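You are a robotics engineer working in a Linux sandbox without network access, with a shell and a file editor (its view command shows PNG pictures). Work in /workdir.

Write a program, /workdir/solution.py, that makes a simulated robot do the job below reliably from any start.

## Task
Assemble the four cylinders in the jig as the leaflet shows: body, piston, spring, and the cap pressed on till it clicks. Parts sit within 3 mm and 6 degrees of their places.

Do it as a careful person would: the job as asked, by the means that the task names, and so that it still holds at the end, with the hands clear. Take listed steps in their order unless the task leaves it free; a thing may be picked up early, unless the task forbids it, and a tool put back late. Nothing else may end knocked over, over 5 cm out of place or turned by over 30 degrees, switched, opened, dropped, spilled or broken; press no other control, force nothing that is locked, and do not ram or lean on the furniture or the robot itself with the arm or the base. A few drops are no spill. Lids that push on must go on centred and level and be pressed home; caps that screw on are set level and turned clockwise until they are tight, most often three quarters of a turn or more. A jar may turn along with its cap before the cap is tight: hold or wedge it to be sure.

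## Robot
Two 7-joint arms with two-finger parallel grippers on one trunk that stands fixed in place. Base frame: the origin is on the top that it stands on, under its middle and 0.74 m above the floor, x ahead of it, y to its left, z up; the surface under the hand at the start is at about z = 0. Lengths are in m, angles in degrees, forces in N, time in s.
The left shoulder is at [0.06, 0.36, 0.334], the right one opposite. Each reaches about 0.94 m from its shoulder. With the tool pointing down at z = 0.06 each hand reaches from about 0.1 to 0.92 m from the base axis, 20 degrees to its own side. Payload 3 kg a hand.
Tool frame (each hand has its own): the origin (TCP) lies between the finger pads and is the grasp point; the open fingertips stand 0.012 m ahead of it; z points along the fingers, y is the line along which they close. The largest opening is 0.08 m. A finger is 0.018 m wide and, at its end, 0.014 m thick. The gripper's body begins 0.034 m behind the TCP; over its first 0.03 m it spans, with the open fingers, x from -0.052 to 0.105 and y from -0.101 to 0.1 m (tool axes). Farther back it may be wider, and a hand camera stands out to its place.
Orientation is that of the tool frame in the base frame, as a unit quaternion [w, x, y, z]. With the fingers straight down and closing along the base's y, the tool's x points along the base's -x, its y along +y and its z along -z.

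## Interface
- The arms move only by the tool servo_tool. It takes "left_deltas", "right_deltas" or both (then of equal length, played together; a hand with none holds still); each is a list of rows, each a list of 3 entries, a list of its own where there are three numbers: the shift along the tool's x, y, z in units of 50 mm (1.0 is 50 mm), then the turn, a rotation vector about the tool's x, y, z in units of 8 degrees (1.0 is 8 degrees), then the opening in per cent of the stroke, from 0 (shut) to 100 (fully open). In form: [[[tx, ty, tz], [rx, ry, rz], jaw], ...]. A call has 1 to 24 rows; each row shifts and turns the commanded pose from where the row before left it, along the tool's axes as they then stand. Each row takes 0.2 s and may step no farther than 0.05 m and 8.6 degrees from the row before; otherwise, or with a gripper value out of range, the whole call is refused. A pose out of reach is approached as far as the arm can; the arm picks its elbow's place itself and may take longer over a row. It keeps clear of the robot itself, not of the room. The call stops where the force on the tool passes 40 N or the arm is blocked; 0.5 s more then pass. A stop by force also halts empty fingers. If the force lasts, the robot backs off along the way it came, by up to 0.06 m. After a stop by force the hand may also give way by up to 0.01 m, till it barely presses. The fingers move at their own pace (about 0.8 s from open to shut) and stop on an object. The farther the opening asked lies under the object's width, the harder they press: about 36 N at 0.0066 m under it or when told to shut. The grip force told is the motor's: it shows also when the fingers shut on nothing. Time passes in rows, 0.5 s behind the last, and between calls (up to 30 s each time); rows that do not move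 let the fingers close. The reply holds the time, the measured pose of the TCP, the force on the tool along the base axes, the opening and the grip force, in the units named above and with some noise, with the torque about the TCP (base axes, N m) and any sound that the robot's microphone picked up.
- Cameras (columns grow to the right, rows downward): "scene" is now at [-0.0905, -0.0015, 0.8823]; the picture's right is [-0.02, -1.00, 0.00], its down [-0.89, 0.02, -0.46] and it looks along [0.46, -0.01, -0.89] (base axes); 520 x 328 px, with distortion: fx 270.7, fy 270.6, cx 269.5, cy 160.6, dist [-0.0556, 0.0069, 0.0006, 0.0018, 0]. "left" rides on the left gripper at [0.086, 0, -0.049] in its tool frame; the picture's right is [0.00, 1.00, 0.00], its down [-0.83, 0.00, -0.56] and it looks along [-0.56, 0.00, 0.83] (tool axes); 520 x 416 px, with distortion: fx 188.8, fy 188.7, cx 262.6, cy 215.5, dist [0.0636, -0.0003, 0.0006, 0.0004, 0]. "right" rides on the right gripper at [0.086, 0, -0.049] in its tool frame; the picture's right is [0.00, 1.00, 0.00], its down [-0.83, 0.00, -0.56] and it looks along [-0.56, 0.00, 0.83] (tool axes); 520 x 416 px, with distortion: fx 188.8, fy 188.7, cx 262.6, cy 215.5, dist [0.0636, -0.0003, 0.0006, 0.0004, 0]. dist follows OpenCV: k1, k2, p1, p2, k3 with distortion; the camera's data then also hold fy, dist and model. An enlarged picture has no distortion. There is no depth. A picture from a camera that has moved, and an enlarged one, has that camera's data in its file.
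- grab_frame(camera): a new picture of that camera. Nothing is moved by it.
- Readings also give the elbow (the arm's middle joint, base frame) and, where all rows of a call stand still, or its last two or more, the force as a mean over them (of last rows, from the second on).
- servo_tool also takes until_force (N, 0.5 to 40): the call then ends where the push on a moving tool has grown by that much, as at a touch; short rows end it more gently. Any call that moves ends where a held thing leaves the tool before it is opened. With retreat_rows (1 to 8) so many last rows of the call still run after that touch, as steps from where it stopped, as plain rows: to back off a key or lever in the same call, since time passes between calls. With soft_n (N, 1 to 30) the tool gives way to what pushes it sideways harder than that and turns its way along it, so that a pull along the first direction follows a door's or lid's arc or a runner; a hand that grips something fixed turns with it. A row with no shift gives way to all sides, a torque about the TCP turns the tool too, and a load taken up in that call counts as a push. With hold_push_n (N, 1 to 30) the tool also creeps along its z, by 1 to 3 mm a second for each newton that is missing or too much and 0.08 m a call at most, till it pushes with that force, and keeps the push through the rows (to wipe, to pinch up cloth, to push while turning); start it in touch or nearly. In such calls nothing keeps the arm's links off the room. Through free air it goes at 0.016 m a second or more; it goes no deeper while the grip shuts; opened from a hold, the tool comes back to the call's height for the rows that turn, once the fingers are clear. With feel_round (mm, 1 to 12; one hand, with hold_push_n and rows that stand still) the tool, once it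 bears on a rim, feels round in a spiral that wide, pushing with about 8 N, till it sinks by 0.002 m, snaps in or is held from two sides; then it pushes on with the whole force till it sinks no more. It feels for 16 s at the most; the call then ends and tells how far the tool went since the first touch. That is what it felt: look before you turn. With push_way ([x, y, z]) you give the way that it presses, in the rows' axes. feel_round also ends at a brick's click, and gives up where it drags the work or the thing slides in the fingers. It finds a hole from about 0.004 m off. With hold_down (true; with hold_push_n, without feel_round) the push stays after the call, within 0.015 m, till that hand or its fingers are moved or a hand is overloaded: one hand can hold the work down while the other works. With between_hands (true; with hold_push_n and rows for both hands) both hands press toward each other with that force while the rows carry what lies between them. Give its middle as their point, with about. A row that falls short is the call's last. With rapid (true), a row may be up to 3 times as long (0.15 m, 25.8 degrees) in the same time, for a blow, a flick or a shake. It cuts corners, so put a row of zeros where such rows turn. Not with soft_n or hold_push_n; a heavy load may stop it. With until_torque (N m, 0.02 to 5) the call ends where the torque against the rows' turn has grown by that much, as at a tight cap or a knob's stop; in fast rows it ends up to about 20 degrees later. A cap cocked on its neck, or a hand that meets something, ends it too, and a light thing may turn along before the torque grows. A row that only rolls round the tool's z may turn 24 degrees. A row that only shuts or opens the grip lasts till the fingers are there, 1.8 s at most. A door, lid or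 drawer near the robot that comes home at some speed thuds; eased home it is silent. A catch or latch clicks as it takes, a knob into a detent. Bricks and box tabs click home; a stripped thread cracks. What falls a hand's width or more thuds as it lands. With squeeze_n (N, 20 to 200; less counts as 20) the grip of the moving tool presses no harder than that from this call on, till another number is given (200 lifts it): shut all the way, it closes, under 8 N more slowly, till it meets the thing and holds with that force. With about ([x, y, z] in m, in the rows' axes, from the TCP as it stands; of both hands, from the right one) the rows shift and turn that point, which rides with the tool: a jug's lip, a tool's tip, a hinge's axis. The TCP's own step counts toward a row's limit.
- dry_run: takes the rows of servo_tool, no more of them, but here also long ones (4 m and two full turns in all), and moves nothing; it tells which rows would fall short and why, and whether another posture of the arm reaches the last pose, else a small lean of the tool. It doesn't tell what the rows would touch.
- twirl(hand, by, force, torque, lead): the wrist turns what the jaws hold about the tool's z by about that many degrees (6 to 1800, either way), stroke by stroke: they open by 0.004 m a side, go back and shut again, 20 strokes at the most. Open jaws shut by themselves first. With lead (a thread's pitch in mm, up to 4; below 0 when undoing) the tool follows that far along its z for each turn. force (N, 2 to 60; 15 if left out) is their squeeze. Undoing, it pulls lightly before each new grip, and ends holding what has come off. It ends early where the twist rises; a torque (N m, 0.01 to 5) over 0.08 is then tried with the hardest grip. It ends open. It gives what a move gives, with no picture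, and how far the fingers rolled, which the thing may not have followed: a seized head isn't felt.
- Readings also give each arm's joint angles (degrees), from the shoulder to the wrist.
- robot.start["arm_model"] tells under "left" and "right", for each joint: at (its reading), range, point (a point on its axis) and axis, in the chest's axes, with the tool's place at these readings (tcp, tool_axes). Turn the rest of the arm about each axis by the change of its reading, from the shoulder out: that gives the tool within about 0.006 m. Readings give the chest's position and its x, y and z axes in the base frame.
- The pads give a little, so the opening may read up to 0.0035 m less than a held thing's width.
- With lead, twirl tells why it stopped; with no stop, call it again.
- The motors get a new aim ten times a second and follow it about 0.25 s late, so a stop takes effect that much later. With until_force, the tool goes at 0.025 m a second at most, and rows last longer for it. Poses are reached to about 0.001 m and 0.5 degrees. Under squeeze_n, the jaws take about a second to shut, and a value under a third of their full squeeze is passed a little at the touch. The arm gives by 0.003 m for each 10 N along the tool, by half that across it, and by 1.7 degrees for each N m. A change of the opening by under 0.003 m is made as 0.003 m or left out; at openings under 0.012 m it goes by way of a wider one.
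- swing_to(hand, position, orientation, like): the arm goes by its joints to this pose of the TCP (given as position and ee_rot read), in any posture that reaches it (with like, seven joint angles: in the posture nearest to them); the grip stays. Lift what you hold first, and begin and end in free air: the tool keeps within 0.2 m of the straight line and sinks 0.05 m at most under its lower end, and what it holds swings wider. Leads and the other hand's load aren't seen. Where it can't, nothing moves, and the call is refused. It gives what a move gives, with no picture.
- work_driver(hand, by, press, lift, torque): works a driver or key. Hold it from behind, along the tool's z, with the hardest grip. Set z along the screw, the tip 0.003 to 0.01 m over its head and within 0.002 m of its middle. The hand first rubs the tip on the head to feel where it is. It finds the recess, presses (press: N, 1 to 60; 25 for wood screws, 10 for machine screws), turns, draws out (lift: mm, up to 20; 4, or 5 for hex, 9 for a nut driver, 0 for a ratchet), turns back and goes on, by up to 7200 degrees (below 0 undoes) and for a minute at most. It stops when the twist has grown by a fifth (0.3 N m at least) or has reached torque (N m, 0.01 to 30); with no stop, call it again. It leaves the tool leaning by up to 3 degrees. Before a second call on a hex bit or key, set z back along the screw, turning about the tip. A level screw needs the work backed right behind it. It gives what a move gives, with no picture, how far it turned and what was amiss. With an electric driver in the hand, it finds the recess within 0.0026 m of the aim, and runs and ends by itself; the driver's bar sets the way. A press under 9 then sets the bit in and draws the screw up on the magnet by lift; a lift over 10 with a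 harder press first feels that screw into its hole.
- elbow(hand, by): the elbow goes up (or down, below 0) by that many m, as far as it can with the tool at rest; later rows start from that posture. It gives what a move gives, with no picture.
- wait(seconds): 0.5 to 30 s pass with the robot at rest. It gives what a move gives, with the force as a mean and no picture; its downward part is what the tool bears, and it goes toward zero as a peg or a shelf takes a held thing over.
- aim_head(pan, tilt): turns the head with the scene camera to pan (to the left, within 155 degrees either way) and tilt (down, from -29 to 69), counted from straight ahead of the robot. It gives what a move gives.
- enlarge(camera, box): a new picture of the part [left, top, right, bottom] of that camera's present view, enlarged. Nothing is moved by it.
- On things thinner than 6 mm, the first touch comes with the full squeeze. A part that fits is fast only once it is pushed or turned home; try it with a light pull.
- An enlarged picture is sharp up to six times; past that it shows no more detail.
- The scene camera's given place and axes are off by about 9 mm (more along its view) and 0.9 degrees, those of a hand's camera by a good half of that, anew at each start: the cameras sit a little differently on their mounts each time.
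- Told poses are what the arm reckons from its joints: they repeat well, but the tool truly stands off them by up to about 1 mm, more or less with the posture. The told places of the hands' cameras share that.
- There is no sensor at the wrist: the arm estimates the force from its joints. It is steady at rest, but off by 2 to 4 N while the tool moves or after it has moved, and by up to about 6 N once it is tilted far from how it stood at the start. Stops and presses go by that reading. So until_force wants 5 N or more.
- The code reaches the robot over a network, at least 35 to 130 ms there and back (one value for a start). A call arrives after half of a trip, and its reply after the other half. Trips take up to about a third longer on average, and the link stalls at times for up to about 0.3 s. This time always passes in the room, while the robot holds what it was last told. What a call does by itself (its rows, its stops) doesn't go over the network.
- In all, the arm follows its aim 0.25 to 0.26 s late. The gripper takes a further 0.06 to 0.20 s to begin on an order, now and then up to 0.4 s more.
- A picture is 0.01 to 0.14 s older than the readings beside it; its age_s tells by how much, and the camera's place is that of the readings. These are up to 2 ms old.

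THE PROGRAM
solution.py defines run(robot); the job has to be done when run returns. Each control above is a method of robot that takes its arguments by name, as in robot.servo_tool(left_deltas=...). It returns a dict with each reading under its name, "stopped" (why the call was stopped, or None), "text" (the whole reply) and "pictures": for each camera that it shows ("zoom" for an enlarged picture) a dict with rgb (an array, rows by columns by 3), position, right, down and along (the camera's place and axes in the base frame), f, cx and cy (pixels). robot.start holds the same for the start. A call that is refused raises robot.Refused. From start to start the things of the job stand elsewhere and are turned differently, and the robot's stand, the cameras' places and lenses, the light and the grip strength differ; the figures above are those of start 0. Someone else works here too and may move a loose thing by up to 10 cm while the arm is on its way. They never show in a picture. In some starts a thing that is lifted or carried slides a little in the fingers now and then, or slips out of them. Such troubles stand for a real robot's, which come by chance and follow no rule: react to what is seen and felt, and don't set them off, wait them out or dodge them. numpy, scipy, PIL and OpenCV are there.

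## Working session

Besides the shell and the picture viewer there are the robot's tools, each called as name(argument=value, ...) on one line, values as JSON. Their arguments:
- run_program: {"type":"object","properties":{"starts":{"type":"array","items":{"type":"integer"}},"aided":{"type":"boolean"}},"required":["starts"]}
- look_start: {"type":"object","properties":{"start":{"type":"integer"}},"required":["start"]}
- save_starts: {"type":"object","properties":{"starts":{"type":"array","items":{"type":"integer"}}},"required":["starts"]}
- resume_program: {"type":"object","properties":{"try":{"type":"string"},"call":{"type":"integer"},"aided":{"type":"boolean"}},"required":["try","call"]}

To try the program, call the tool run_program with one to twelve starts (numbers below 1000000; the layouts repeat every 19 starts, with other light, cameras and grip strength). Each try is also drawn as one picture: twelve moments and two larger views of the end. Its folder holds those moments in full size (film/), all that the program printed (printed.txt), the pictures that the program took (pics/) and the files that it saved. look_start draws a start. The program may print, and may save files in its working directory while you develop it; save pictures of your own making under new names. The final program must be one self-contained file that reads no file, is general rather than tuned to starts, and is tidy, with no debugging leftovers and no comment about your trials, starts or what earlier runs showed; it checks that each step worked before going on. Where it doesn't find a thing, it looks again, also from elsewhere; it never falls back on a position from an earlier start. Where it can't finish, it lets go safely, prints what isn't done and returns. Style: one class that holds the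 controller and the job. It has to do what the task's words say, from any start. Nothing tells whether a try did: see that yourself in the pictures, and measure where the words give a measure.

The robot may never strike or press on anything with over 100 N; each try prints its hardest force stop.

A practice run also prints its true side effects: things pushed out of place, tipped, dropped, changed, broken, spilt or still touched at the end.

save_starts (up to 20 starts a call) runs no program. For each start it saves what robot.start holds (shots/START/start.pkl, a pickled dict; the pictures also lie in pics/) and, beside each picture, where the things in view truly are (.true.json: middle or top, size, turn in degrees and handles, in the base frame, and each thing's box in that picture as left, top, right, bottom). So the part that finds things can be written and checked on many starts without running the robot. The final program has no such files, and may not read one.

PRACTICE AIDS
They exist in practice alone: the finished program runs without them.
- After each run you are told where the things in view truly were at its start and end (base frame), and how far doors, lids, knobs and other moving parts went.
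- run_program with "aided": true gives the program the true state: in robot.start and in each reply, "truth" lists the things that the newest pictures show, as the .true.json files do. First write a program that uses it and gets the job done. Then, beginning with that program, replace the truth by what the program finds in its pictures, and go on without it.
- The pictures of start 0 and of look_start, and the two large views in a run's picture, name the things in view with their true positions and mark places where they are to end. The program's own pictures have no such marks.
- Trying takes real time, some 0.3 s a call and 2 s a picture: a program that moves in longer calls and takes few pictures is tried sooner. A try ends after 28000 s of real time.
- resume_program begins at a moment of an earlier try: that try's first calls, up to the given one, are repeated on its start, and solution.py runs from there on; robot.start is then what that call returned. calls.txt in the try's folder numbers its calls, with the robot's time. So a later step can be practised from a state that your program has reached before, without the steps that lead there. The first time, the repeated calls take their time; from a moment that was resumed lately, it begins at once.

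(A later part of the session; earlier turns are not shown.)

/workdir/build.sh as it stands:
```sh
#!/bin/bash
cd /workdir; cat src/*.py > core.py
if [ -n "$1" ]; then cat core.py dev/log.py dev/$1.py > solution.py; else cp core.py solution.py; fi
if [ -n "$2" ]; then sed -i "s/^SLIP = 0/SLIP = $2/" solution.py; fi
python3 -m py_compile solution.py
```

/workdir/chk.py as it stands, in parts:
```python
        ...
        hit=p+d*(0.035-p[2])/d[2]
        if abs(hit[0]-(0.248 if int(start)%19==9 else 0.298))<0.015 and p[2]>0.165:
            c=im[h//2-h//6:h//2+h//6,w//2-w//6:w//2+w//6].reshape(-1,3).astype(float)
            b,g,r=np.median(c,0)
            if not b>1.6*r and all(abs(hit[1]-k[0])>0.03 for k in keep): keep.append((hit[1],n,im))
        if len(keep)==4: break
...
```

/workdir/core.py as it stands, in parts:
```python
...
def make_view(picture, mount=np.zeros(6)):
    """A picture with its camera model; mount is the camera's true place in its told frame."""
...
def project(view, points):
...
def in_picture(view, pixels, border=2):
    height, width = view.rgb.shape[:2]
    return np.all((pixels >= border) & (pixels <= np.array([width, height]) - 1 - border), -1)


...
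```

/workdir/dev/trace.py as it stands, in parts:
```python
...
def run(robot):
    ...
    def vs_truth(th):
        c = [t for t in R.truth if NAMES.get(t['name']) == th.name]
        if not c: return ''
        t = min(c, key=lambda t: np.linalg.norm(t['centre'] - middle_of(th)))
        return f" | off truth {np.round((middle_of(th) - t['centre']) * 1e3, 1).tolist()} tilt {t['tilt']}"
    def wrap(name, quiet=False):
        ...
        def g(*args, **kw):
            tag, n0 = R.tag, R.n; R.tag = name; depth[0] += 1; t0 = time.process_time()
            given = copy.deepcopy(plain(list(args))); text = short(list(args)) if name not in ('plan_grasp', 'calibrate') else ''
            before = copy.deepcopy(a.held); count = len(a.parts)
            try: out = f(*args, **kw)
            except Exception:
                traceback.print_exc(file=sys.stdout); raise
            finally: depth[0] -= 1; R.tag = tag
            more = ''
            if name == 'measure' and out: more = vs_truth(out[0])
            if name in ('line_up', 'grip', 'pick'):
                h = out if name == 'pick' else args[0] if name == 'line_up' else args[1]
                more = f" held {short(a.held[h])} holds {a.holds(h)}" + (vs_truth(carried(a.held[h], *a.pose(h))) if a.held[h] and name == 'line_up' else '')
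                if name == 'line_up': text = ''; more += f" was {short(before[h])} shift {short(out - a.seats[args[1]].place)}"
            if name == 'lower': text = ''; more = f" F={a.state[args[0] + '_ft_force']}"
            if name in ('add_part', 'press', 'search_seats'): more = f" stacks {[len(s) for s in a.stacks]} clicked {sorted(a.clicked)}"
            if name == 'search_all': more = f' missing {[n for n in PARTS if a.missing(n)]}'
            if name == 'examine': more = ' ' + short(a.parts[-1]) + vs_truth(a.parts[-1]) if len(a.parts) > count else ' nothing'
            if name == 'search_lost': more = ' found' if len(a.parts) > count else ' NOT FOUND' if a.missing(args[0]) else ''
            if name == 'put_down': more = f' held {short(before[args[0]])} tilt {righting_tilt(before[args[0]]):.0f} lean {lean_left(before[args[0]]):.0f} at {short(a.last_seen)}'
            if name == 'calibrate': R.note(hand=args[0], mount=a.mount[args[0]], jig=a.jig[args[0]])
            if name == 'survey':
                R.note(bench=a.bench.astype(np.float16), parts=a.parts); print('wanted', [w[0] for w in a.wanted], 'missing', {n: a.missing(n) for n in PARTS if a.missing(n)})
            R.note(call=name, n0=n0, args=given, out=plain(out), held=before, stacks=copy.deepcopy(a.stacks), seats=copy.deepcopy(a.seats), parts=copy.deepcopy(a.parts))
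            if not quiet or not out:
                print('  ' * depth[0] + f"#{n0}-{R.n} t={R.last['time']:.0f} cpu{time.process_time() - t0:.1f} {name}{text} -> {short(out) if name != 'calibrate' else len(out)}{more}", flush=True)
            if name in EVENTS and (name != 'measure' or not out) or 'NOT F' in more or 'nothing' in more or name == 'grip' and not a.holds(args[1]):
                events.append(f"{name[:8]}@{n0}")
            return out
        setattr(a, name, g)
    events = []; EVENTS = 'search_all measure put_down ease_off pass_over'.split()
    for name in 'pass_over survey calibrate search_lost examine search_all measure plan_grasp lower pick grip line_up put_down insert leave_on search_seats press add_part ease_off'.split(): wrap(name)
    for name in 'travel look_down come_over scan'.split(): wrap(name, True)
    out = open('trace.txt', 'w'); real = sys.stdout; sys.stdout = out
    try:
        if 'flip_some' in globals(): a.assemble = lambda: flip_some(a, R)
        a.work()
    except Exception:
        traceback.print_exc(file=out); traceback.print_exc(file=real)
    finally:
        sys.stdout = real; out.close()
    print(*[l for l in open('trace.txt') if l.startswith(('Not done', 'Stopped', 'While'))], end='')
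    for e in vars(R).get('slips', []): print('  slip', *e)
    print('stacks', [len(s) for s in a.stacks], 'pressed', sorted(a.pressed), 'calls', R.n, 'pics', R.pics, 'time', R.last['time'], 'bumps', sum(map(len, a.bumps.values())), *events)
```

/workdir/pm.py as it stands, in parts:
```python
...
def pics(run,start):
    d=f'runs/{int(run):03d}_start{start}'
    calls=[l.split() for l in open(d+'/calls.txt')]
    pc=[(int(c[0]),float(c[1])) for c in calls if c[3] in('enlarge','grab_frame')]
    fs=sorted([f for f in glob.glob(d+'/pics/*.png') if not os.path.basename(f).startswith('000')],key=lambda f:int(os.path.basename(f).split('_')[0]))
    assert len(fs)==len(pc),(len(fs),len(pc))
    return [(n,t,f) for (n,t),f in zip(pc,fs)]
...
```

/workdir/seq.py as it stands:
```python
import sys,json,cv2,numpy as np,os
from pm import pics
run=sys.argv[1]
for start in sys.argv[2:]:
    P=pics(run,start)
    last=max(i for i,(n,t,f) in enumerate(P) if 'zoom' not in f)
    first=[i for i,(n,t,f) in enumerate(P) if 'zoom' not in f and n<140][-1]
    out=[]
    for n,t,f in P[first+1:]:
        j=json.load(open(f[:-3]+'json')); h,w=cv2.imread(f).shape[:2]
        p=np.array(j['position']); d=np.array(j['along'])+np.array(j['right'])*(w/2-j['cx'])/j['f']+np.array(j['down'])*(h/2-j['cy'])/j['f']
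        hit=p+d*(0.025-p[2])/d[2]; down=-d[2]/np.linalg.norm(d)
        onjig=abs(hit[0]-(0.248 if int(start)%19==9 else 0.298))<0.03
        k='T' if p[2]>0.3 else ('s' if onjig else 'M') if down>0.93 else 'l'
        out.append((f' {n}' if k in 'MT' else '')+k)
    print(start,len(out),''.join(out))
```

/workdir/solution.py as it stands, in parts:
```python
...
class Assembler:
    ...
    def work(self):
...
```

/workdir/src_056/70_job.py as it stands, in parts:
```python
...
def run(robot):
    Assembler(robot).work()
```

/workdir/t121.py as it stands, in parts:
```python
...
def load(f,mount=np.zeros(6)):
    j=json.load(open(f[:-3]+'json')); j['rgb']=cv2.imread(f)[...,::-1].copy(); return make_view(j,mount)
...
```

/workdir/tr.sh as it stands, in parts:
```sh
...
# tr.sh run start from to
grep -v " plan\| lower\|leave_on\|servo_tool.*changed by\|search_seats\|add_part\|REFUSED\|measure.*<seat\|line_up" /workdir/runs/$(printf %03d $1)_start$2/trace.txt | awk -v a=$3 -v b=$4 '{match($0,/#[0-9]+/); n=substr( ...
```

View /workdir/o.png

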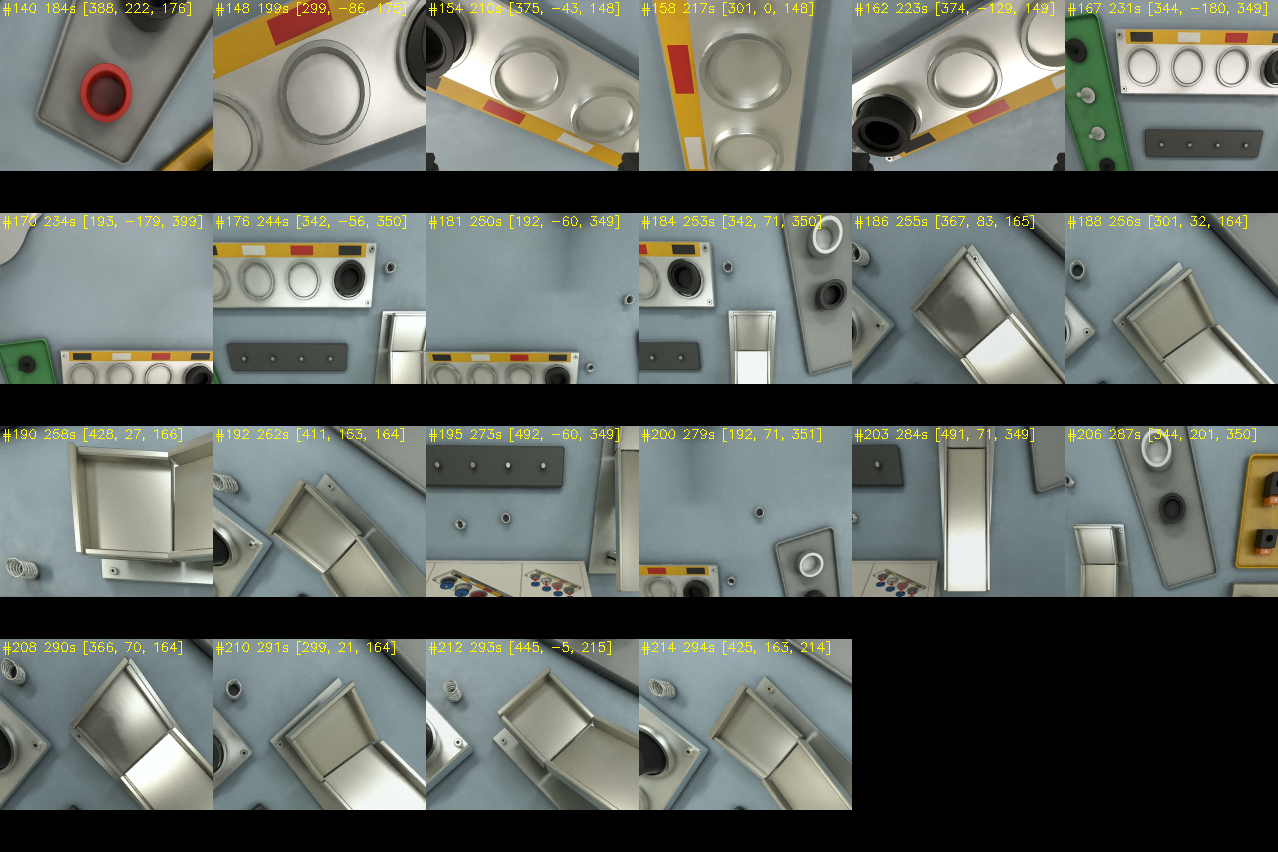

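```bash
cd /workdir; ls runs/056_start354/film | tr '\n' ' '; python3 - <<'E'
import json,cv2,numpy as np
from pm import pics
from core import *
P=pics(56,354); out=[]
for n,t,f in P:
    if 147<n<620:
        j=json.load(open(f[:-3]+'json')); j['rgb']=cv2.imread(f)[...,::-1].copy(); v=make_view(j)
        p=np.array([0.025,0.251,0.02]); u=project(v,p)
        if (p-v.place)@v.axes[:,2]>0 and in_picture(v,u[None],10)[0]:
            im=cv2.imread(f); cv2.circle(im,tuple(np.int32(u)),26,(0,255,255),1); cv2.putText(im,f'#{n}',(2,20),0,0.7,(0,255,255),2); out.append(cv2.resize(im,(400,320)))
print(len(out))
out=out[:6]
while len(out)%3: out.append(out[0]*0)
cv2.imwrite('o.png',np.vstack([np.hstack(out[i:i+3]) for i in range(0,len(out),3)]))
E
```

```text
00_0s.png 01_42s.png 02_92s.png 03_184s.png 04_290s.png 05_450s.png 06_726s.png 07_894s.png 08_1112s.png 09_1374s.png 10_1696s.png 11_2068s.png 2
```

View /workdir/o.png

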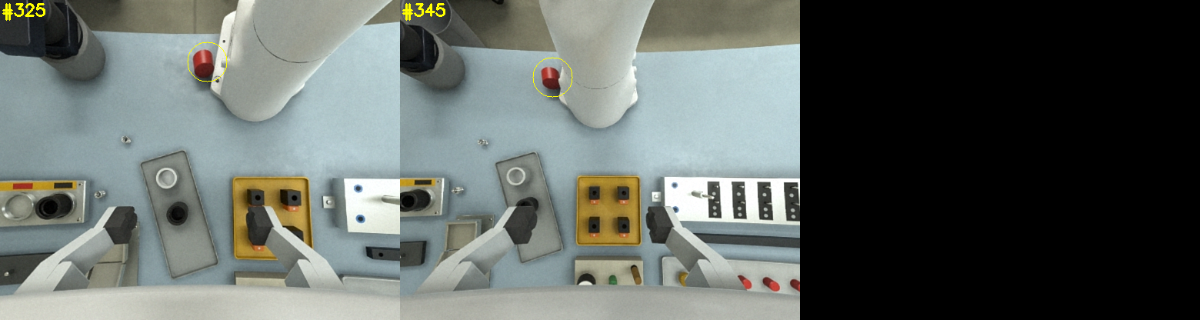

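```bash
cd /workdir; wc -c runs/056_*/printed.txt | awk '$1>0'; python3 seq.py 56 344 345 346 347 348 349 350 351 352 353 355 | cut -c1-700; sed -i 's/if abs(hit\[0\]-(0.248 if int(start)%19==9 else 0.298))<0.015 and p\[2\]>0.165:/if abs(hit[0]-(0.248 if int(start)%19==9 else 0.298))<0.015 and p[2]>0.165 and abs(p[0]-hit[0])<0.04 and (not keep or abs(hit[1]-keep[0][0])<0.22 and hit[1]>keep[0][0]):/; s/not b>1.6\*r/not b>1.35*r/' chk.py; python3 chk.py 56 344 345 346 347 348 349 350 351 352 353 355
```

```text
78 runs/056_start354/printed.txt
78 total
344 152  121Msll 143Msllssll 179Msll 200M 214T 216Ml 220Ml 224Msllssll 261Msls 279Msll 299Msll 320Msll 340Msll 358M 373T 375M 377M 379M 382T 384M 386M 388M 391T 393M 395M 397M 400T 403T 405M 407M 409M 412T 414M 416M 419T 421M 424T 427T 432T 435T 438T 444T 447T 450T 453T 456T 459T 462T 465T 468T 471T 474T 477Tssss 491Ml 494T 495T 497T 498T 500T 501T 503Ml 506T 507T 509T 510T 512Ml 515T 516T 518Ml 521Ml 524T 525T 529M 540T 542M 544M 564T 566M 568M 570M 573T 575M 577Msll 602Msllssslls 676Mslls 715Mslss
345 70  118Msll 138Msll 156Msllssll 196Msll 220Msll 241Msllssllll 287Msll 305Msll 323Msll 343Msll 365Mslls 397Mslls 430Mslls 464Mslls
346 71  122Msll 142Msll 162Mslsssll 198Msll 216Msll 238Msllssll 279M 298T 300M 304Msll 324Msll 348Msss 366Mslssslls 425Mslls 463Mslls 498Mslls
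347 79  120Msll 140Msllssll 178Msll 196Msllllssll 246Msll 264Msll 282Msll 300Msll 318M 337T 339M 341Msll 360M 371T 373M 377M 399T 401M 407Msllsslls 462Mslls 498Mslls 528Mslls
348 75  125Msll 146Msllssll 187Msll 205Msllll 231Msll 253Msllssllll 303Msll 323M 339T 341M 343Msll 363Msllssll 401Msllssslls 482Mslls 513Mssss
349 71  115Msll 135Msllssll 176Msllssll 214Msll 236Msll 254Msll 272Msll 294Msll 316Msll 337M 350T 352M 356Msllsslls 417Mslls 448Mslls 482Mslls
350 79  119Msll 137Msllssll 176Msll 196Msllssll 238Msll 256M 270T 273T 275Mlll 283Msll 301Msll 319Msll 343Msss 365M 382T 384M 386Msll 404Mslsss 460Mslls 495Mslls 527Mslls
351 74  125Msll 148Msll 174Msll 194M 201T 203Mlll 212Msllssll 250Msll 268Msll 288Msll 310Msll 328Msls 346Msll 364Msll 382Mslls 412Mssss 447Mssss 482Mslls
352 71  124Msll 146Msll 168Msls 186Msls 204Msllssls 240Msll 258Msll 276Msll 294Msll 312Msll 330M 349T 351M 353Msll 371Msssssslls 449Mslls 488Mslls
353 68  125Msll 147Msll 166Msll 184Msllssll 222Msll 240Msll 258Msll 280Msll 298Msllssll 339Msll 361Mslss 403Mslls 449Mslls 483Mslls
355 73  125Msll 143Msll 164Msssssss 204Msllllssll 249Msll 267Msllssll 303Msll 326Msll 348M 366T 368M 370Msll 388Msllssslls 465Mslls 503Mslls
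```

View /workdir/o.png

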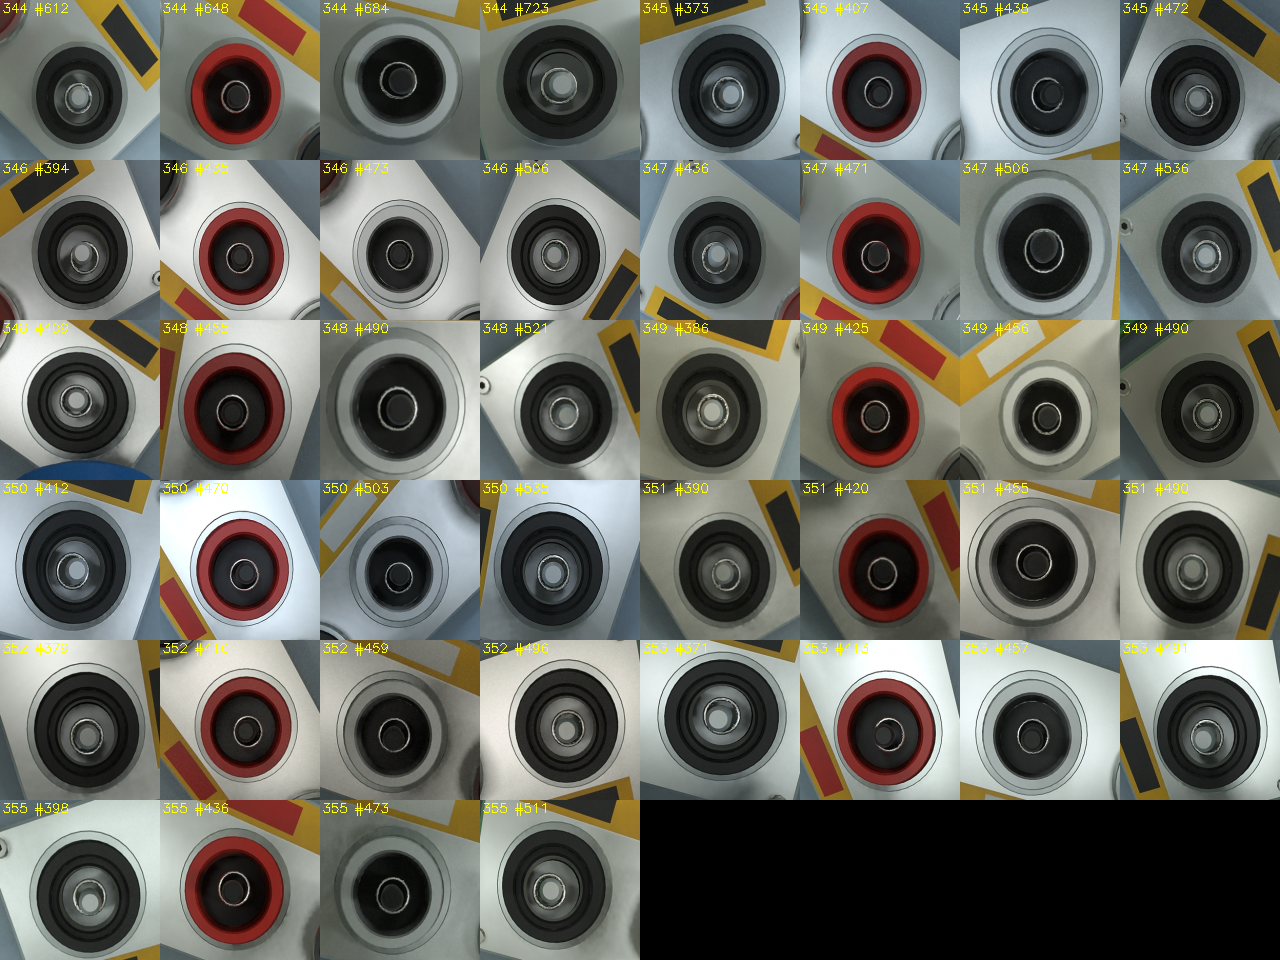

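```bash
cd /workdir; python3 - <<'E'
import subprocess,cv2,numpy as np
rows=[]
for s,a,b in [(344,200,226),(344,358,388),(344,529,577),(347,360,407),(350,256,283),(351,194,212)]:
    subprocess.run(['python3','pm.py','56',str(s),str(a),str(b),'7']); im=cv2.imread('o.png')[:150]
    cv2.putText(im,str(s),(2,140),0,0.6,(0,0,255),2); rows.append(im)
ims=[]
for s,a,b in [(346,279,300),(348,323,341),(349,337,352),(355,348,368)]:
    subprocess.run(['python3','pm.py','56',str(s),str(a),str(b),'7']); im=cv2.imread('o.png')[:150,:182*3].copy()
    cv2.putText(im,str(s),(2,140),0,0.6,(0,0,255),2); ims.append(im)
pad=np.zeros((150,182,3),np.uint8)
rows+=[np.hstack([ims[0],pad,ims[1]]),np.hstack([ims[2],pad,ims[3]])]
cv2.imwrite('o.png',np.vstack(rows))
E
```

```text
(no output)
```

View /workdir/o.png

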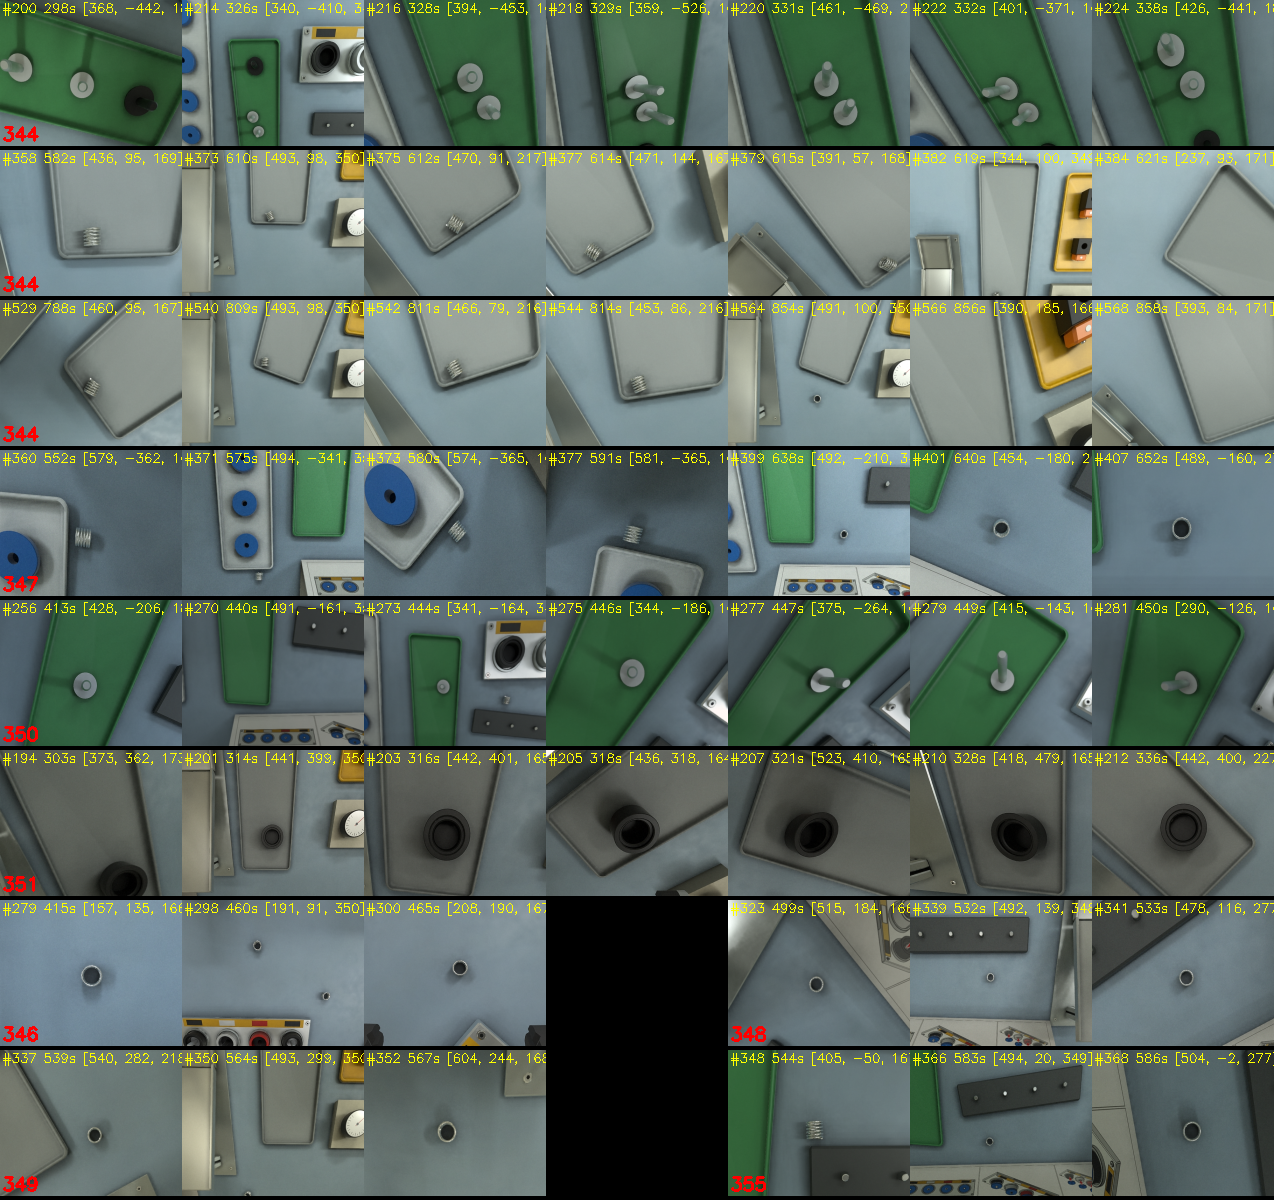

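```bash
cd /workdir; for d in runs/051_start173 runs/03[4-7]_start*; do s=${d##*start}; [ $((s%19)) = 2 ] && [ -f $d/trace.txt ] && { echo == $d; grep -A14 "measure.*<spring \[43[0-9.]*, 9[0-9]" $d/trace.txt | grep "measure.*<spring\|lower\|grip\[\|stop=stopped\|put_down" | sed 's/cpu[0-9.]* //; s/ t=[0-9]*//; s/, q\[[^]]*\]//; s/^ *//; s/measure\[\(left\|right\), \[<[^>]*>\], [^]]*\]/measure \1/; s/grip\[<[^>]*>,/grip[/' | cut -c1-190 | head -7; }; done; sed -n 358,373p runs/056_start344/calls.txt | tr '\n' ';'; python3 pm.py 56 344 358 375 3
```

```text
== runs/051_start173
#334-336 measure right -> [<spring [428.4, 94.8, 11.0] ax[1.0, -0.03, 0.0]>] | off truth [-1.6, -0.5, 1.0] tilt 90
#340 servo_tool.8 right p=[0.4288, 0.0962, 0.0243] F=[-2.1, -0.7, 0.9] op=0.028/0.1 q=[ 74.  38. -21. 123. -21.  12.  80.] stop=stopped in row 15 (right hand): the force on the tool changed 
#338-340 lower -> 0.0036 F=[-2.1, -0.7, 0.9]
#336-343 grip[ right, [428.4, 94.8, 20.7], R(yaw -2 tilt -20)] -> None held <spring [-9.1, -0.0, 17.9] ax[0.94, 0.0, -0.34]> holds True
#346-348 lower -> 0.0015 F=[0.1, 0.1, 2.6]
#343-350 put_down[right] -> None held <spring [-9.1, -0.0, 17.9] ax[0.94, 0.0, -0.34]> tilt 46 lean 24 at [519.7, 99.3, 21.2]
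#357-359 measure left -> [<spring [520.5, 94.4, 0.0] ax[0.0, 0.0, 1.0]>] | off truth [0.5, 0.4, 0.0] tilt 0
== runs/034_start135
#341-343 measure right -> [<spring [431.6, 96.7, 11.0] ax[1.0, -0.07, 0.0]>] | off truth [1.6, 1.2, 1.0] tilt 90
#345-347 lower -> 0.0025 F=[-1.4, -1.7, 5.4]
#343-349 grip[ right, [431.6, 96.7, 20.7], R(yaw -4 tilt -20)] -> None held <spring [-9.2, -0.0, 16.4] ax[0.94, 0.0, -0.34]> holds True
#352-354 lower -> -0.0003 F=[1.0, -1.0, 4.7]
#349-356 put_down[right] -> None held <spring [-9.2, -0.0, 16.4] ax[0.94, 0.0, -0.34]> tilt 46 lean 24 at [519.4, 99.9, 19.6]
#363-365 measure left -> [<spring [520.8, 94.9, 0.0] ax[0.0, 0.0, 1.0]>] | off truth [0.8, -0.1, 0.0] tilt 0
#365-367 measure left -> [<spring [520.6, 94.6, 0.0] ax[0.0, 0.0, 1.0]>] | off truth [0.6, -0.4, 0.0] tilt 0
== runs/037_start154
#364-366 measure right -> [<spring [432.0, 98.6, 11.0] ax[1.0, -0.07, 0.0]>] | off truth [2.0, 3.1, 1.0] tilt 90
#368-370 lower -> 0.0006 F=[-0.7, 0.8, 0.0]
#366-372 grip[ right, [432.0, 98.6, 20.7], R(yaw -4 tilt -20)] -> None held <spring [-9.4, -0.0, 14.4] ax[0.94, 0.0, -0.34]> holds True
#375-377 lower -> 0.0003 F=[0.1, 1.3, -1.3]
#372-379 put_down[right] -> None held <spring [-9.4, -0.0, 14.4] ax[0.94, 0.0, -0.34]> tilt 46 lean 24 at [499.8, 80.1, 20.2]
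#388-390 measure left -> [<spring [501.2, 80.1, 0.0] ax[0.0, 0.0, 1.0]>] | off truth [1.2, 0.1, 0.0] tilt 0
#390-392 measure left -> [<spring [501.0, 80.0, 0.0] ax[0.0, 0.0, 1.0]>] | off truth [1.0, -0.0, 0.0] tilt 0
358 582.2 s enlarge;359 584.6 s servo_tool;360 586.1 s servo_tool;361 587.5 s servo_tool;362 591.3 s servo_tool;363 592.1 s servo_tool;364 593.7 s servo_tool;365 595.1 s servo_tool;366 596.7 s servo_tool;367 598.6 s servo_tool;368 600.2 s servo_tool;369 603.7 s swing_to;370 604.9 s servo_tool;371 606.8 s servo_tool;372 610.0 s servo_tool;373 610.1 s enlarge;
```

View /workdir/o.png

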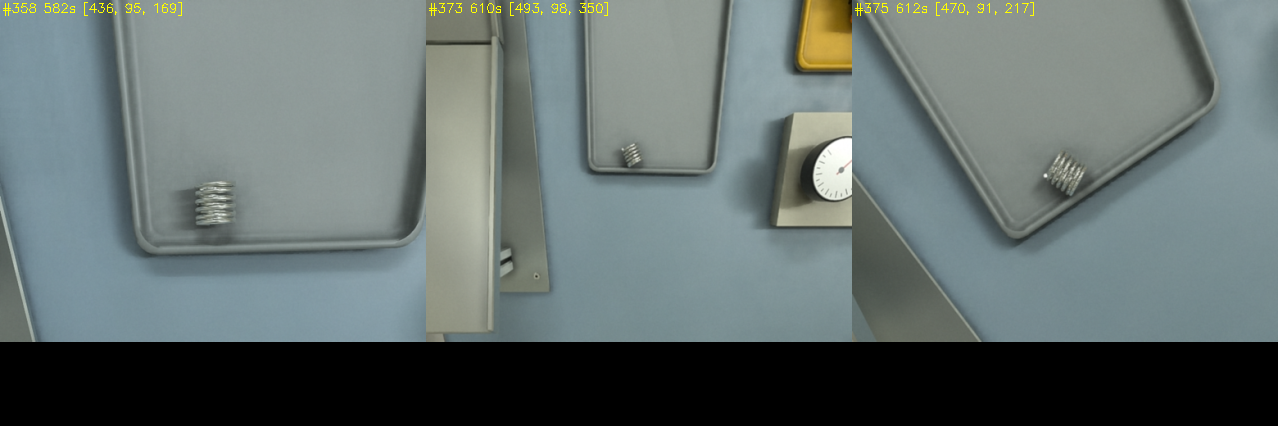

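```bash
cd /workdir; ./build.sh trace; python3 - <<'E'
s=open('/workdir/solution.py').read()
s=s.replace("            tag, n0 = R.tag, R.n; R.tag = name;","            if name in ('grip','put_down'): R.verbose = (args[0].name if name=='grip' else a.held[args[0]].name)=='spring'\n            if name in ('measure','search_lost'): R.verbose=False\n            tag, n0 = R.tag, R.n; R.tag = name;")
s=s.replace("            if name == 'measure' and out: more = vs_truth(out[0])","            if name == 'measure' and out: more = vs_truth(out[0]) + str([(t['centre'],t['yaw']) for t in R.truth if 'grey tray' in t['name']])")
s=s.replace("        a.work()\n","        a.press=lambda seat: 1/0\n        a.work()\n")
open('/workdir/solution.py','w').write(s)
E
```

```text
(no output)
```

run_program(starts=[344,325], aided=true)

```text
start 344: the program ran to its end; ended at 680 s after 413 calls; force stops 0; side effects: none; picture: runs/057_start344/film.png
truly, at the start (base frame, m): black cylinder body middle [0.368, -0.02, 0.041], turned -90.0 degrees; small silver piston middle [0.428, -0.44, 0.024], turned -89.0 degrees; return spring middle [0.437, 0.095, 0.01], turned -91.0 degrees; red cylinder body middle [0.405, 0.117, 0.017], turned -91.0 degrees; large black piston middle [0.308, -0.442, 0.024], turned -89.0 degrees; silver cylinder body middle [0.261, 0.119, 0.017], turned -91.0 degrees; large black piston middle [0.488, -0.44, 0.024], turned -89.0 degrees; return spring middle [0.483, -0.168, 0.007], turned 33.0 degrees; black cylinder body middle [0.333, 0.118, 0.017], turned -91.0 degrees; small silver piston middle [0.368, -0.441, 0.024], turned -89.0 degrees; return spring middle [0.507, -0.661, 0.007], turned 70.0 degrees; blue end cap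 middle [0.232, -0.559, 0.01], turned -98.0 degrees; blue end cap middle [0.299, -0.568, 0.01], turned -98.0 degrees; blue end cap middle [0.367, -0.577, 0.01], turned -98.0 degrees; blue end cap middle [0.434, -0.586, 0.01], turned -98.0 degrees; long green tray middle [0.398, -0.441, 0.005], turned -89.0 degrees
truly, at the end (base frame, m): black cylinder body middle [0.298, -0.118, 0.027], turned -90.0 degrees; small silver piston middle [0.299, -0.322, 0.037], turned -59.0 degrees; return spring middle [0.299, -0.323, 0.029], turned 82.0 degrees; red cylinder body middle [0.299, -0.186, 0.027], turned -121.0 degrees; large black piston middle [0.299, -0.187, 0.037], turned -135.0 degrees; return spring middle [0.299, -0.12, 0.029], turned -146.0 degrees; silver cylinder body middle [0.298, -0.254, 0.027], turned -107.0 degrees; large black piston middle [0.297, -0.253, 0.037], turned 16.0 degrees; return spring middle [0.299, -0.185, 0.029], turned 18.0 degrees; black cylinder body middle [0.299, -0.322, 0.027], turned -61.0 degrees; small silver piston middle [0.298, -0.119, 0.037], turned 91.0 degrees; blue end cap middle [0.298, -0.119, 0.043], turned -7.0 degrees; blue end cap middle [0.299, -0.568, 0.01], turned -98.0 degrees; blue end cap middle [0.367, -0.577, 0.01], turned -98.0 degrees; blue end cap middle [0.434, -0.586, 0.01], turned -98.0 degrees
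Stopped: division by zero.
 Not done: cylinder 1 from the left lacks its cap's click.
 Not done: cylinder 2 from the left lacks cap.
 Not done: cylinder 3 from the left lacks cap.
 Not done: cylinder 4 from the left lacks cap.
stacks [4, 3, 3, 3] pressed [] calls 413 pics 115 time 679.9 bumps 0 put_down@351

start 325: the program ran to its end; ended at 695 s after 431 calls; force stops 0; side effects: none; picture: runs/057_start325/film.png
truly, at the start (base frame, m): black cylinder body middle [0.368, -0.02, 0.041], turned -90.0 degrees; small silver piston middle [0.428, -0.44, 0.024], turned -89.0 degrees; red cylinder body middle [0.405, 0.116, 0.017], turned -91.0 degrees; large black piston middle [0.308, -0.442, 0.024], turned -89.0 degrees; silver cylinder body middle [0.261, 0.118, 0.017], turned -91.0 degrees; large black piston middle [0.488, -0.44, 0.024], turned -89.0 degrees; return spring middle [0.483, -0.168, 0.007], turned 33.0 degrees; black cylinder body middle [0.333, 0.117, 0.017], turned -91.0 degrees; small silver piston middle [0.368, -0.441, 0.024], turned -89.0 degrees; return spring middle [0.507, -0.661, 0.007], turned 70.0 degrees; blue end cap middle [0.299, -0.569, 0.01], turned -98.0 degrees; blue end cap middle [0.366, -0.578, 0.01], turned -98.0 degrees; blue end cap middle [0.434, -0.587, 0.01], turned -98.0 degrees; leaflet middle [0.648, -0.296, 0.133], turned -91.0 degrees; long green tray middle [0.398, -0.441, 0.005], turned -89.0 degrees; pressure gauge middle [0.473, 0.237, 0.027], turned -90.0 degrees
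truly, at the end (base frame, m): black cylinder body middle [0.298, -0.118, 0.027], turned -105.0 degrees; small silver piston middle [0.299, -0.322, 0.037], turned -59.0 degrees; return spring middle [0.298, -0.322, 0.029], turned 80.0 degrees; red cylinder body middle [0.298, -0.186, 0.027], turned -90.0 degrees; large black piston middle [0.298, -0.186, 0.037], turned -52.0 degrees; return spring middle [0.298, -0.118, 0.029], turned -146.0 degrees; silver cylinder body middle [0.298, -0.253, 0.027], turned -166.0 degrees; large black piston middle [0.298, -0.253, 0.037], turned 16.0 degrees; return spring middle [0.297, -0.186, 0.029], turned 18.0 degrees; black cylinder body middle [0.299, -0.322, 0.027], turned -47.0 degrees; small silver piston middle [0.298, -0.117, 0.037], turned 76.0 degrees; blue end cap middle [0.299, -0.118, 0.043], turned -9.0 degrees; blue end cap middle [0.299, -0.569, 0.01], turned -98.0 degrees; blue end cap middle [0.366, -0.578, 0.01], turned -98.0 degrees; blue end cap middle [0.434, -0.587, 0.01], turned -98.0 degrees
Stopped: division by zero.
 Not done: cylinder 1 from the left lacks its cap's click.
 Not done: cylinder 2 from the left lacks cap.
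 Not done: cylinder 3 from the left lacks cap.
 Not done: cylinder 4 from the left lacks cap.
stacks [4, 3, 3, 3] pressed [] calls 431 pics 120 time 695.3 bumps 0 grip@224 put_down@368 ease_off@430
```

```bash
cd /workdir; cp final_056.py solution.py; for s in 344 325; do echo == $s; grep -A26 "measure.*<spring \[4[2-4][0-9.]*, [89][0-9]" runs/057_start$s/trace.txt | grep -v "plan_grasp\| pick" | sed 's/cpu[0-9.]* //; s/ t=[0-9.]*//; s/, q\[[^]]*\]//; s/ q=\[[^]]*\]//; s/^ *//; s/measure\[\(left\|right\), \[<[^>]*>\], [^]]*\]/measure \1/; s/grip\[<[^>]*>,/grip[/; s/servo_tool //; s/stop=None \[\]//' | cut -c1-170 | head -22; done
```

```text
== 344
#343-345 measure right -> [<spring [444.1, 96.4, 11.0] ax[-0.99, 0.1, 0.0]>] | off truth [0.1, 2.1, 1.0] tilt 90[]
#346 right p=[0.5158, 0.0915, 0.1105] F=[-0.4, 1.2, 0.4] op=0.0281/0.0 
#347 right p=[0.4242, 0.0991, 0.0577] F=[0.8, 0.1, -0.7] op=0.0281/0.0 
#348 right p=[0.4237, 0.0988, 0.0376] F=[0.0, 1.2, 1.5] op=0.0281/0.1 
#349 right p=[0.43, 0.0986, 0.0211] F=[-0.1, -0.3, 1.6] op=0.0281/0.1 
#347-349 lower -> 0.0004 F=[-0.1, -0.3, 1.6]
#350 right p=[0.4301, 0.0987, 0.0209] F=[0.0, 1.7, 1.2] op=0.012/30.4 
#351 right p=[0.4213, 0.0987, 0.0577] F=[1.0, 0.8, -0.4] op=0.012/29.9 
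#345-351 grip[ right, [430.2, 97.9, 20.7], R(yaw -6 tilt -20)] -> None held <spring [-9.9, -0.0, 14.4] ax[0.94, 0.0, -0.34]> holds True
#352 right p=[0.4221, 0.0986, 0.1504] F=[0.0, 0.3, 0.4] op=0.012/30.2 
#353 swing_to right p=[0.52, 0.0999, 0.1503] F=[-1.2, -0.2, -1.3] op=0.012/29.8 
#354 right p=[0.52, 0.1, 0.0396] F=[-1.5, -0.3, -1.3] op=0.012/30.4 
#355 right p=[0.5191, 0.1005, 0.0317] F=[-1.8, 0.5, -0.6] op=0.012/29.8 
#356 right p=[0.5205, 0.1, 0.0206] F=[-2.3, 0.1, 0.8] op=0.012/30.0 
#354-356 lower -> 0.0008 F=[-2.3, 0.1, 0.8]
#357 right p=[0.52, 0.0991, 0.0195] F=[-1.7, 0.9, -1.9] op=0.0239/0.1 
#358 right p=[0.5203, 0.0991, 0.0596] F=[-1.9, -0.1, -1.5] op=0.0239/0.1 
#351-358 put_down[right] -> None held <spring [-9.9, -0.0, 14.4] ax[0.94, 0.0, -0.34]> tilt 46 lean 24 at [520.0, 99.1, 19.5]
#359 right p=[0.5204, 0.0993, 0.0594] F=[-1.3, -0.1, -2.0] op=0.0796/0.0 
#358-359 search_seats[right, spring, [520.0, 99.1, 19.5]] -> None stacks [3, 3, 3, 2] clicked []
#365-367 measure left -> [<spring [520.6, 96.7, 0.0] ax[0.0, 0.0, 1.0]>] | off truth [0.6, -0.3, 0.0] tilt 0[]
#365-367 examine[left, spring, [521.3, 92.5, 15.0]] -> None <spring [520.6, 96.7, 0.0] ax[0.0, 0.0, 1.0]> | off truth [0.6, -0.3, 0.0] tilt 0
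== 325
#359-361 measure right -> [<spring [445.8, 94.4, 11.0] ax[-0.99, 0.1, 0.0]>] | off truth [1.8, 1.2, 1.0] tilt 90[]
#362 right p=[0.5168, 0.0922, 0.1092] F=[0.4, -0.2, 1.5] op=0.028/0.1 
#363 right p=[0.4264, 0.0963, 0.0584] F=[2.2, 0.8, 2.6] op=0.028/0.2 
#364 right p=[0.4255, 0.0968, 0.0358] F=[0.5, 0.0, 3.8] op=0.028/0.1 
#365 right p=[0.4315, 0.096, 0.0243] F=[0.9, 1.4, 1.9] op=0.028/0.0 stop=stopped in row 14 (right hand): the force on the tool changed by as mu []
#363-365 lower -> 0.0036 F=[0.9, 1.4, 1.9]
#366 right p=[0.4306, 0.0969, 0.0254] F=[1.0, 1.3, 2.2] op=0.028/0.1 
#367 right p=[0.4307, 0.0968, 0.0253] F=[1.0, 1.2, 2.3] op=0.0118/28.2 
#368 right p=[0.4221, 0.0974, 0.0627] F=[2.1, 1.2, 2.3] op=0.0118/28.1 
#361-368 grip[ right, [431.8, 95.9, 20.7], R(yaw -6 tilt -20)] -> None held <spring [-9.5, -0.0, 18.8] ax[0.94, 0.0, -0.34]> holds True
#369 right p=[0.4217, 0.0962, 0.1497] F=[0.5, 1.3, 2.1] op=0.0118/28.2 
#370 swing_to right p=[0.5199, 0.0992, 0.1501] F=[2.0, 1.6, 1.7] op=0.0118/28.2 
#371 right p=[0.5194, 0.1009, 0.0418] F=[0.4, 0.3, 1.4] op=0.0118/27.5 
#372 right p=[0.5207, 0.0997, 0.0336] F=[0.9, 0.8, 3.0] op=0.0118/27.5 
#373 right p=[0.519, 0.1006, 0.0225] F=[2.7, 2.3, 4.1] op=0.0118/28.4 
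#371-373 lower -> 0.0008 F=[2.7, 2.3, 4.1]
#374 right p=[0.5195, 0.0999, 0.0217] F=[1.5, 2.4, 2.0] op=0.0238/0.0 
#375 right p=[0.5193, 0.0999, 0.0612] F=[2.0, 1.2, 0.4] op=0.0238/0.1 
#368-375 put_down[right] -> None held <spring [-9.5, -0.0, 18.8] ax[0.94, 0.0, -0.34]> tilt 46 lean 24 at [519.5, 99.9, 21.7]
#376 right p=[0.5192, 0.0999, 0.0612] F=[2.1, 1.4, 0.3] op=0.0801/0.1 
#375-376 search_seats[right, spring, [519.5, 99.9, 21.7]] -> None stacks [3, 3, 3, 2] clicked []
#382-384 measure left -> [<spring [519.2, 94.3, 0.0] ax[0.0, 0.0, 1.0]>] | off truth [0.2, 0.3, 0.0] tilt 0[]
```

```bash
cd /workdir && cmp solution.py final_056.py && echo same && wc solution.py && ls && ls src
```

```text
same
  1966  12495 103143 solution.py
__pycache__
a.pkl
a.txt
a1.png
a2.png
a3.png
a4.png
b.pkl
b.txt
ba.py
build.sh
cache
cache.py
cam.py
chk.py
core.py
core_036.py
core_043.py
dev
dl.py
drops.py
final_043.py
final_054.py
final_056.py
held_springs.pkl
inc.py
k1.txt
k2.txt
kin.py
kin2.py
kin3.py
kinsim.py
lay2.py
lint.py
mont.py
new1.py
new2.py
new3.py
o.png
o1.png
o2.png
pics
pm.py
rl.py
runs
seat.py
seg.py
seq.py
shots
solution.py
solution_037.py
src
src_024
src_025
src_028
src_029
src_031
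src_033
src_034
src_036
src_037
src_043
src_054
src_056
src_old3
src_old4
start0
sub.py
t1.py
t10.py
t100.py
t101.py
t102.py
t103.py
t104.py
t105.py
t106.py
t107.py
t108.py
t109.py
t11.py
t110.py
t111.py
t112.py
t113.py
t114.py
t115.py
t116.py
t117.py
t118.py
t119.py
t12.py
t120.py
t121.py
t13.py
t14.py
t15.py
t16.py
t17.py
t18.py
t19.py
t2.py
t20.py
t21.py
t22.py
t23.py
t24.py
t25.py
t26.py
t27.py
t28.py
t29.py
t3.py
t30.py
t31.py
t32.py
t33.py
t34.py
t35.py
t36.py
t37.py
t38.py
t39.py
t4.py
t40.py
t41.py
t42.py
t43.py
t44.py
t45.py
t46.py
t47.py
t48.py
t49.py
t5.py
t50.py
t51.py
t52.py
t53.py
t54.py
t55.py
t56.py
t57.py
t58.py
t59.py
t6.py
t60.py
t61.py
t62.py
t63.py
t64.py
t65.py
t66.py
t67.py
t68.py
t69.py
t7.py
t70.py
t71.py
t72.py
t73.py
t74.py
t75.py
t76.py
t8.py
t80.py
t81.py
t82.py
t83.py
t84.py
t85.py
t9.py
t90.py
t91.py
t92.py
t93.py
t94.py
t95.py
t96.py
t97.py
t98.py
t99.py
tr.sh
um.py
v
xlib.py
00_head.py
10_geom.py
12_map.py
14_shapes.py
15_fit.py
16_find.py
17_grasp.py
20_motion.py
30_travel.py
40_calib.py
50_search.py
60_handle.py
70_job.py
```

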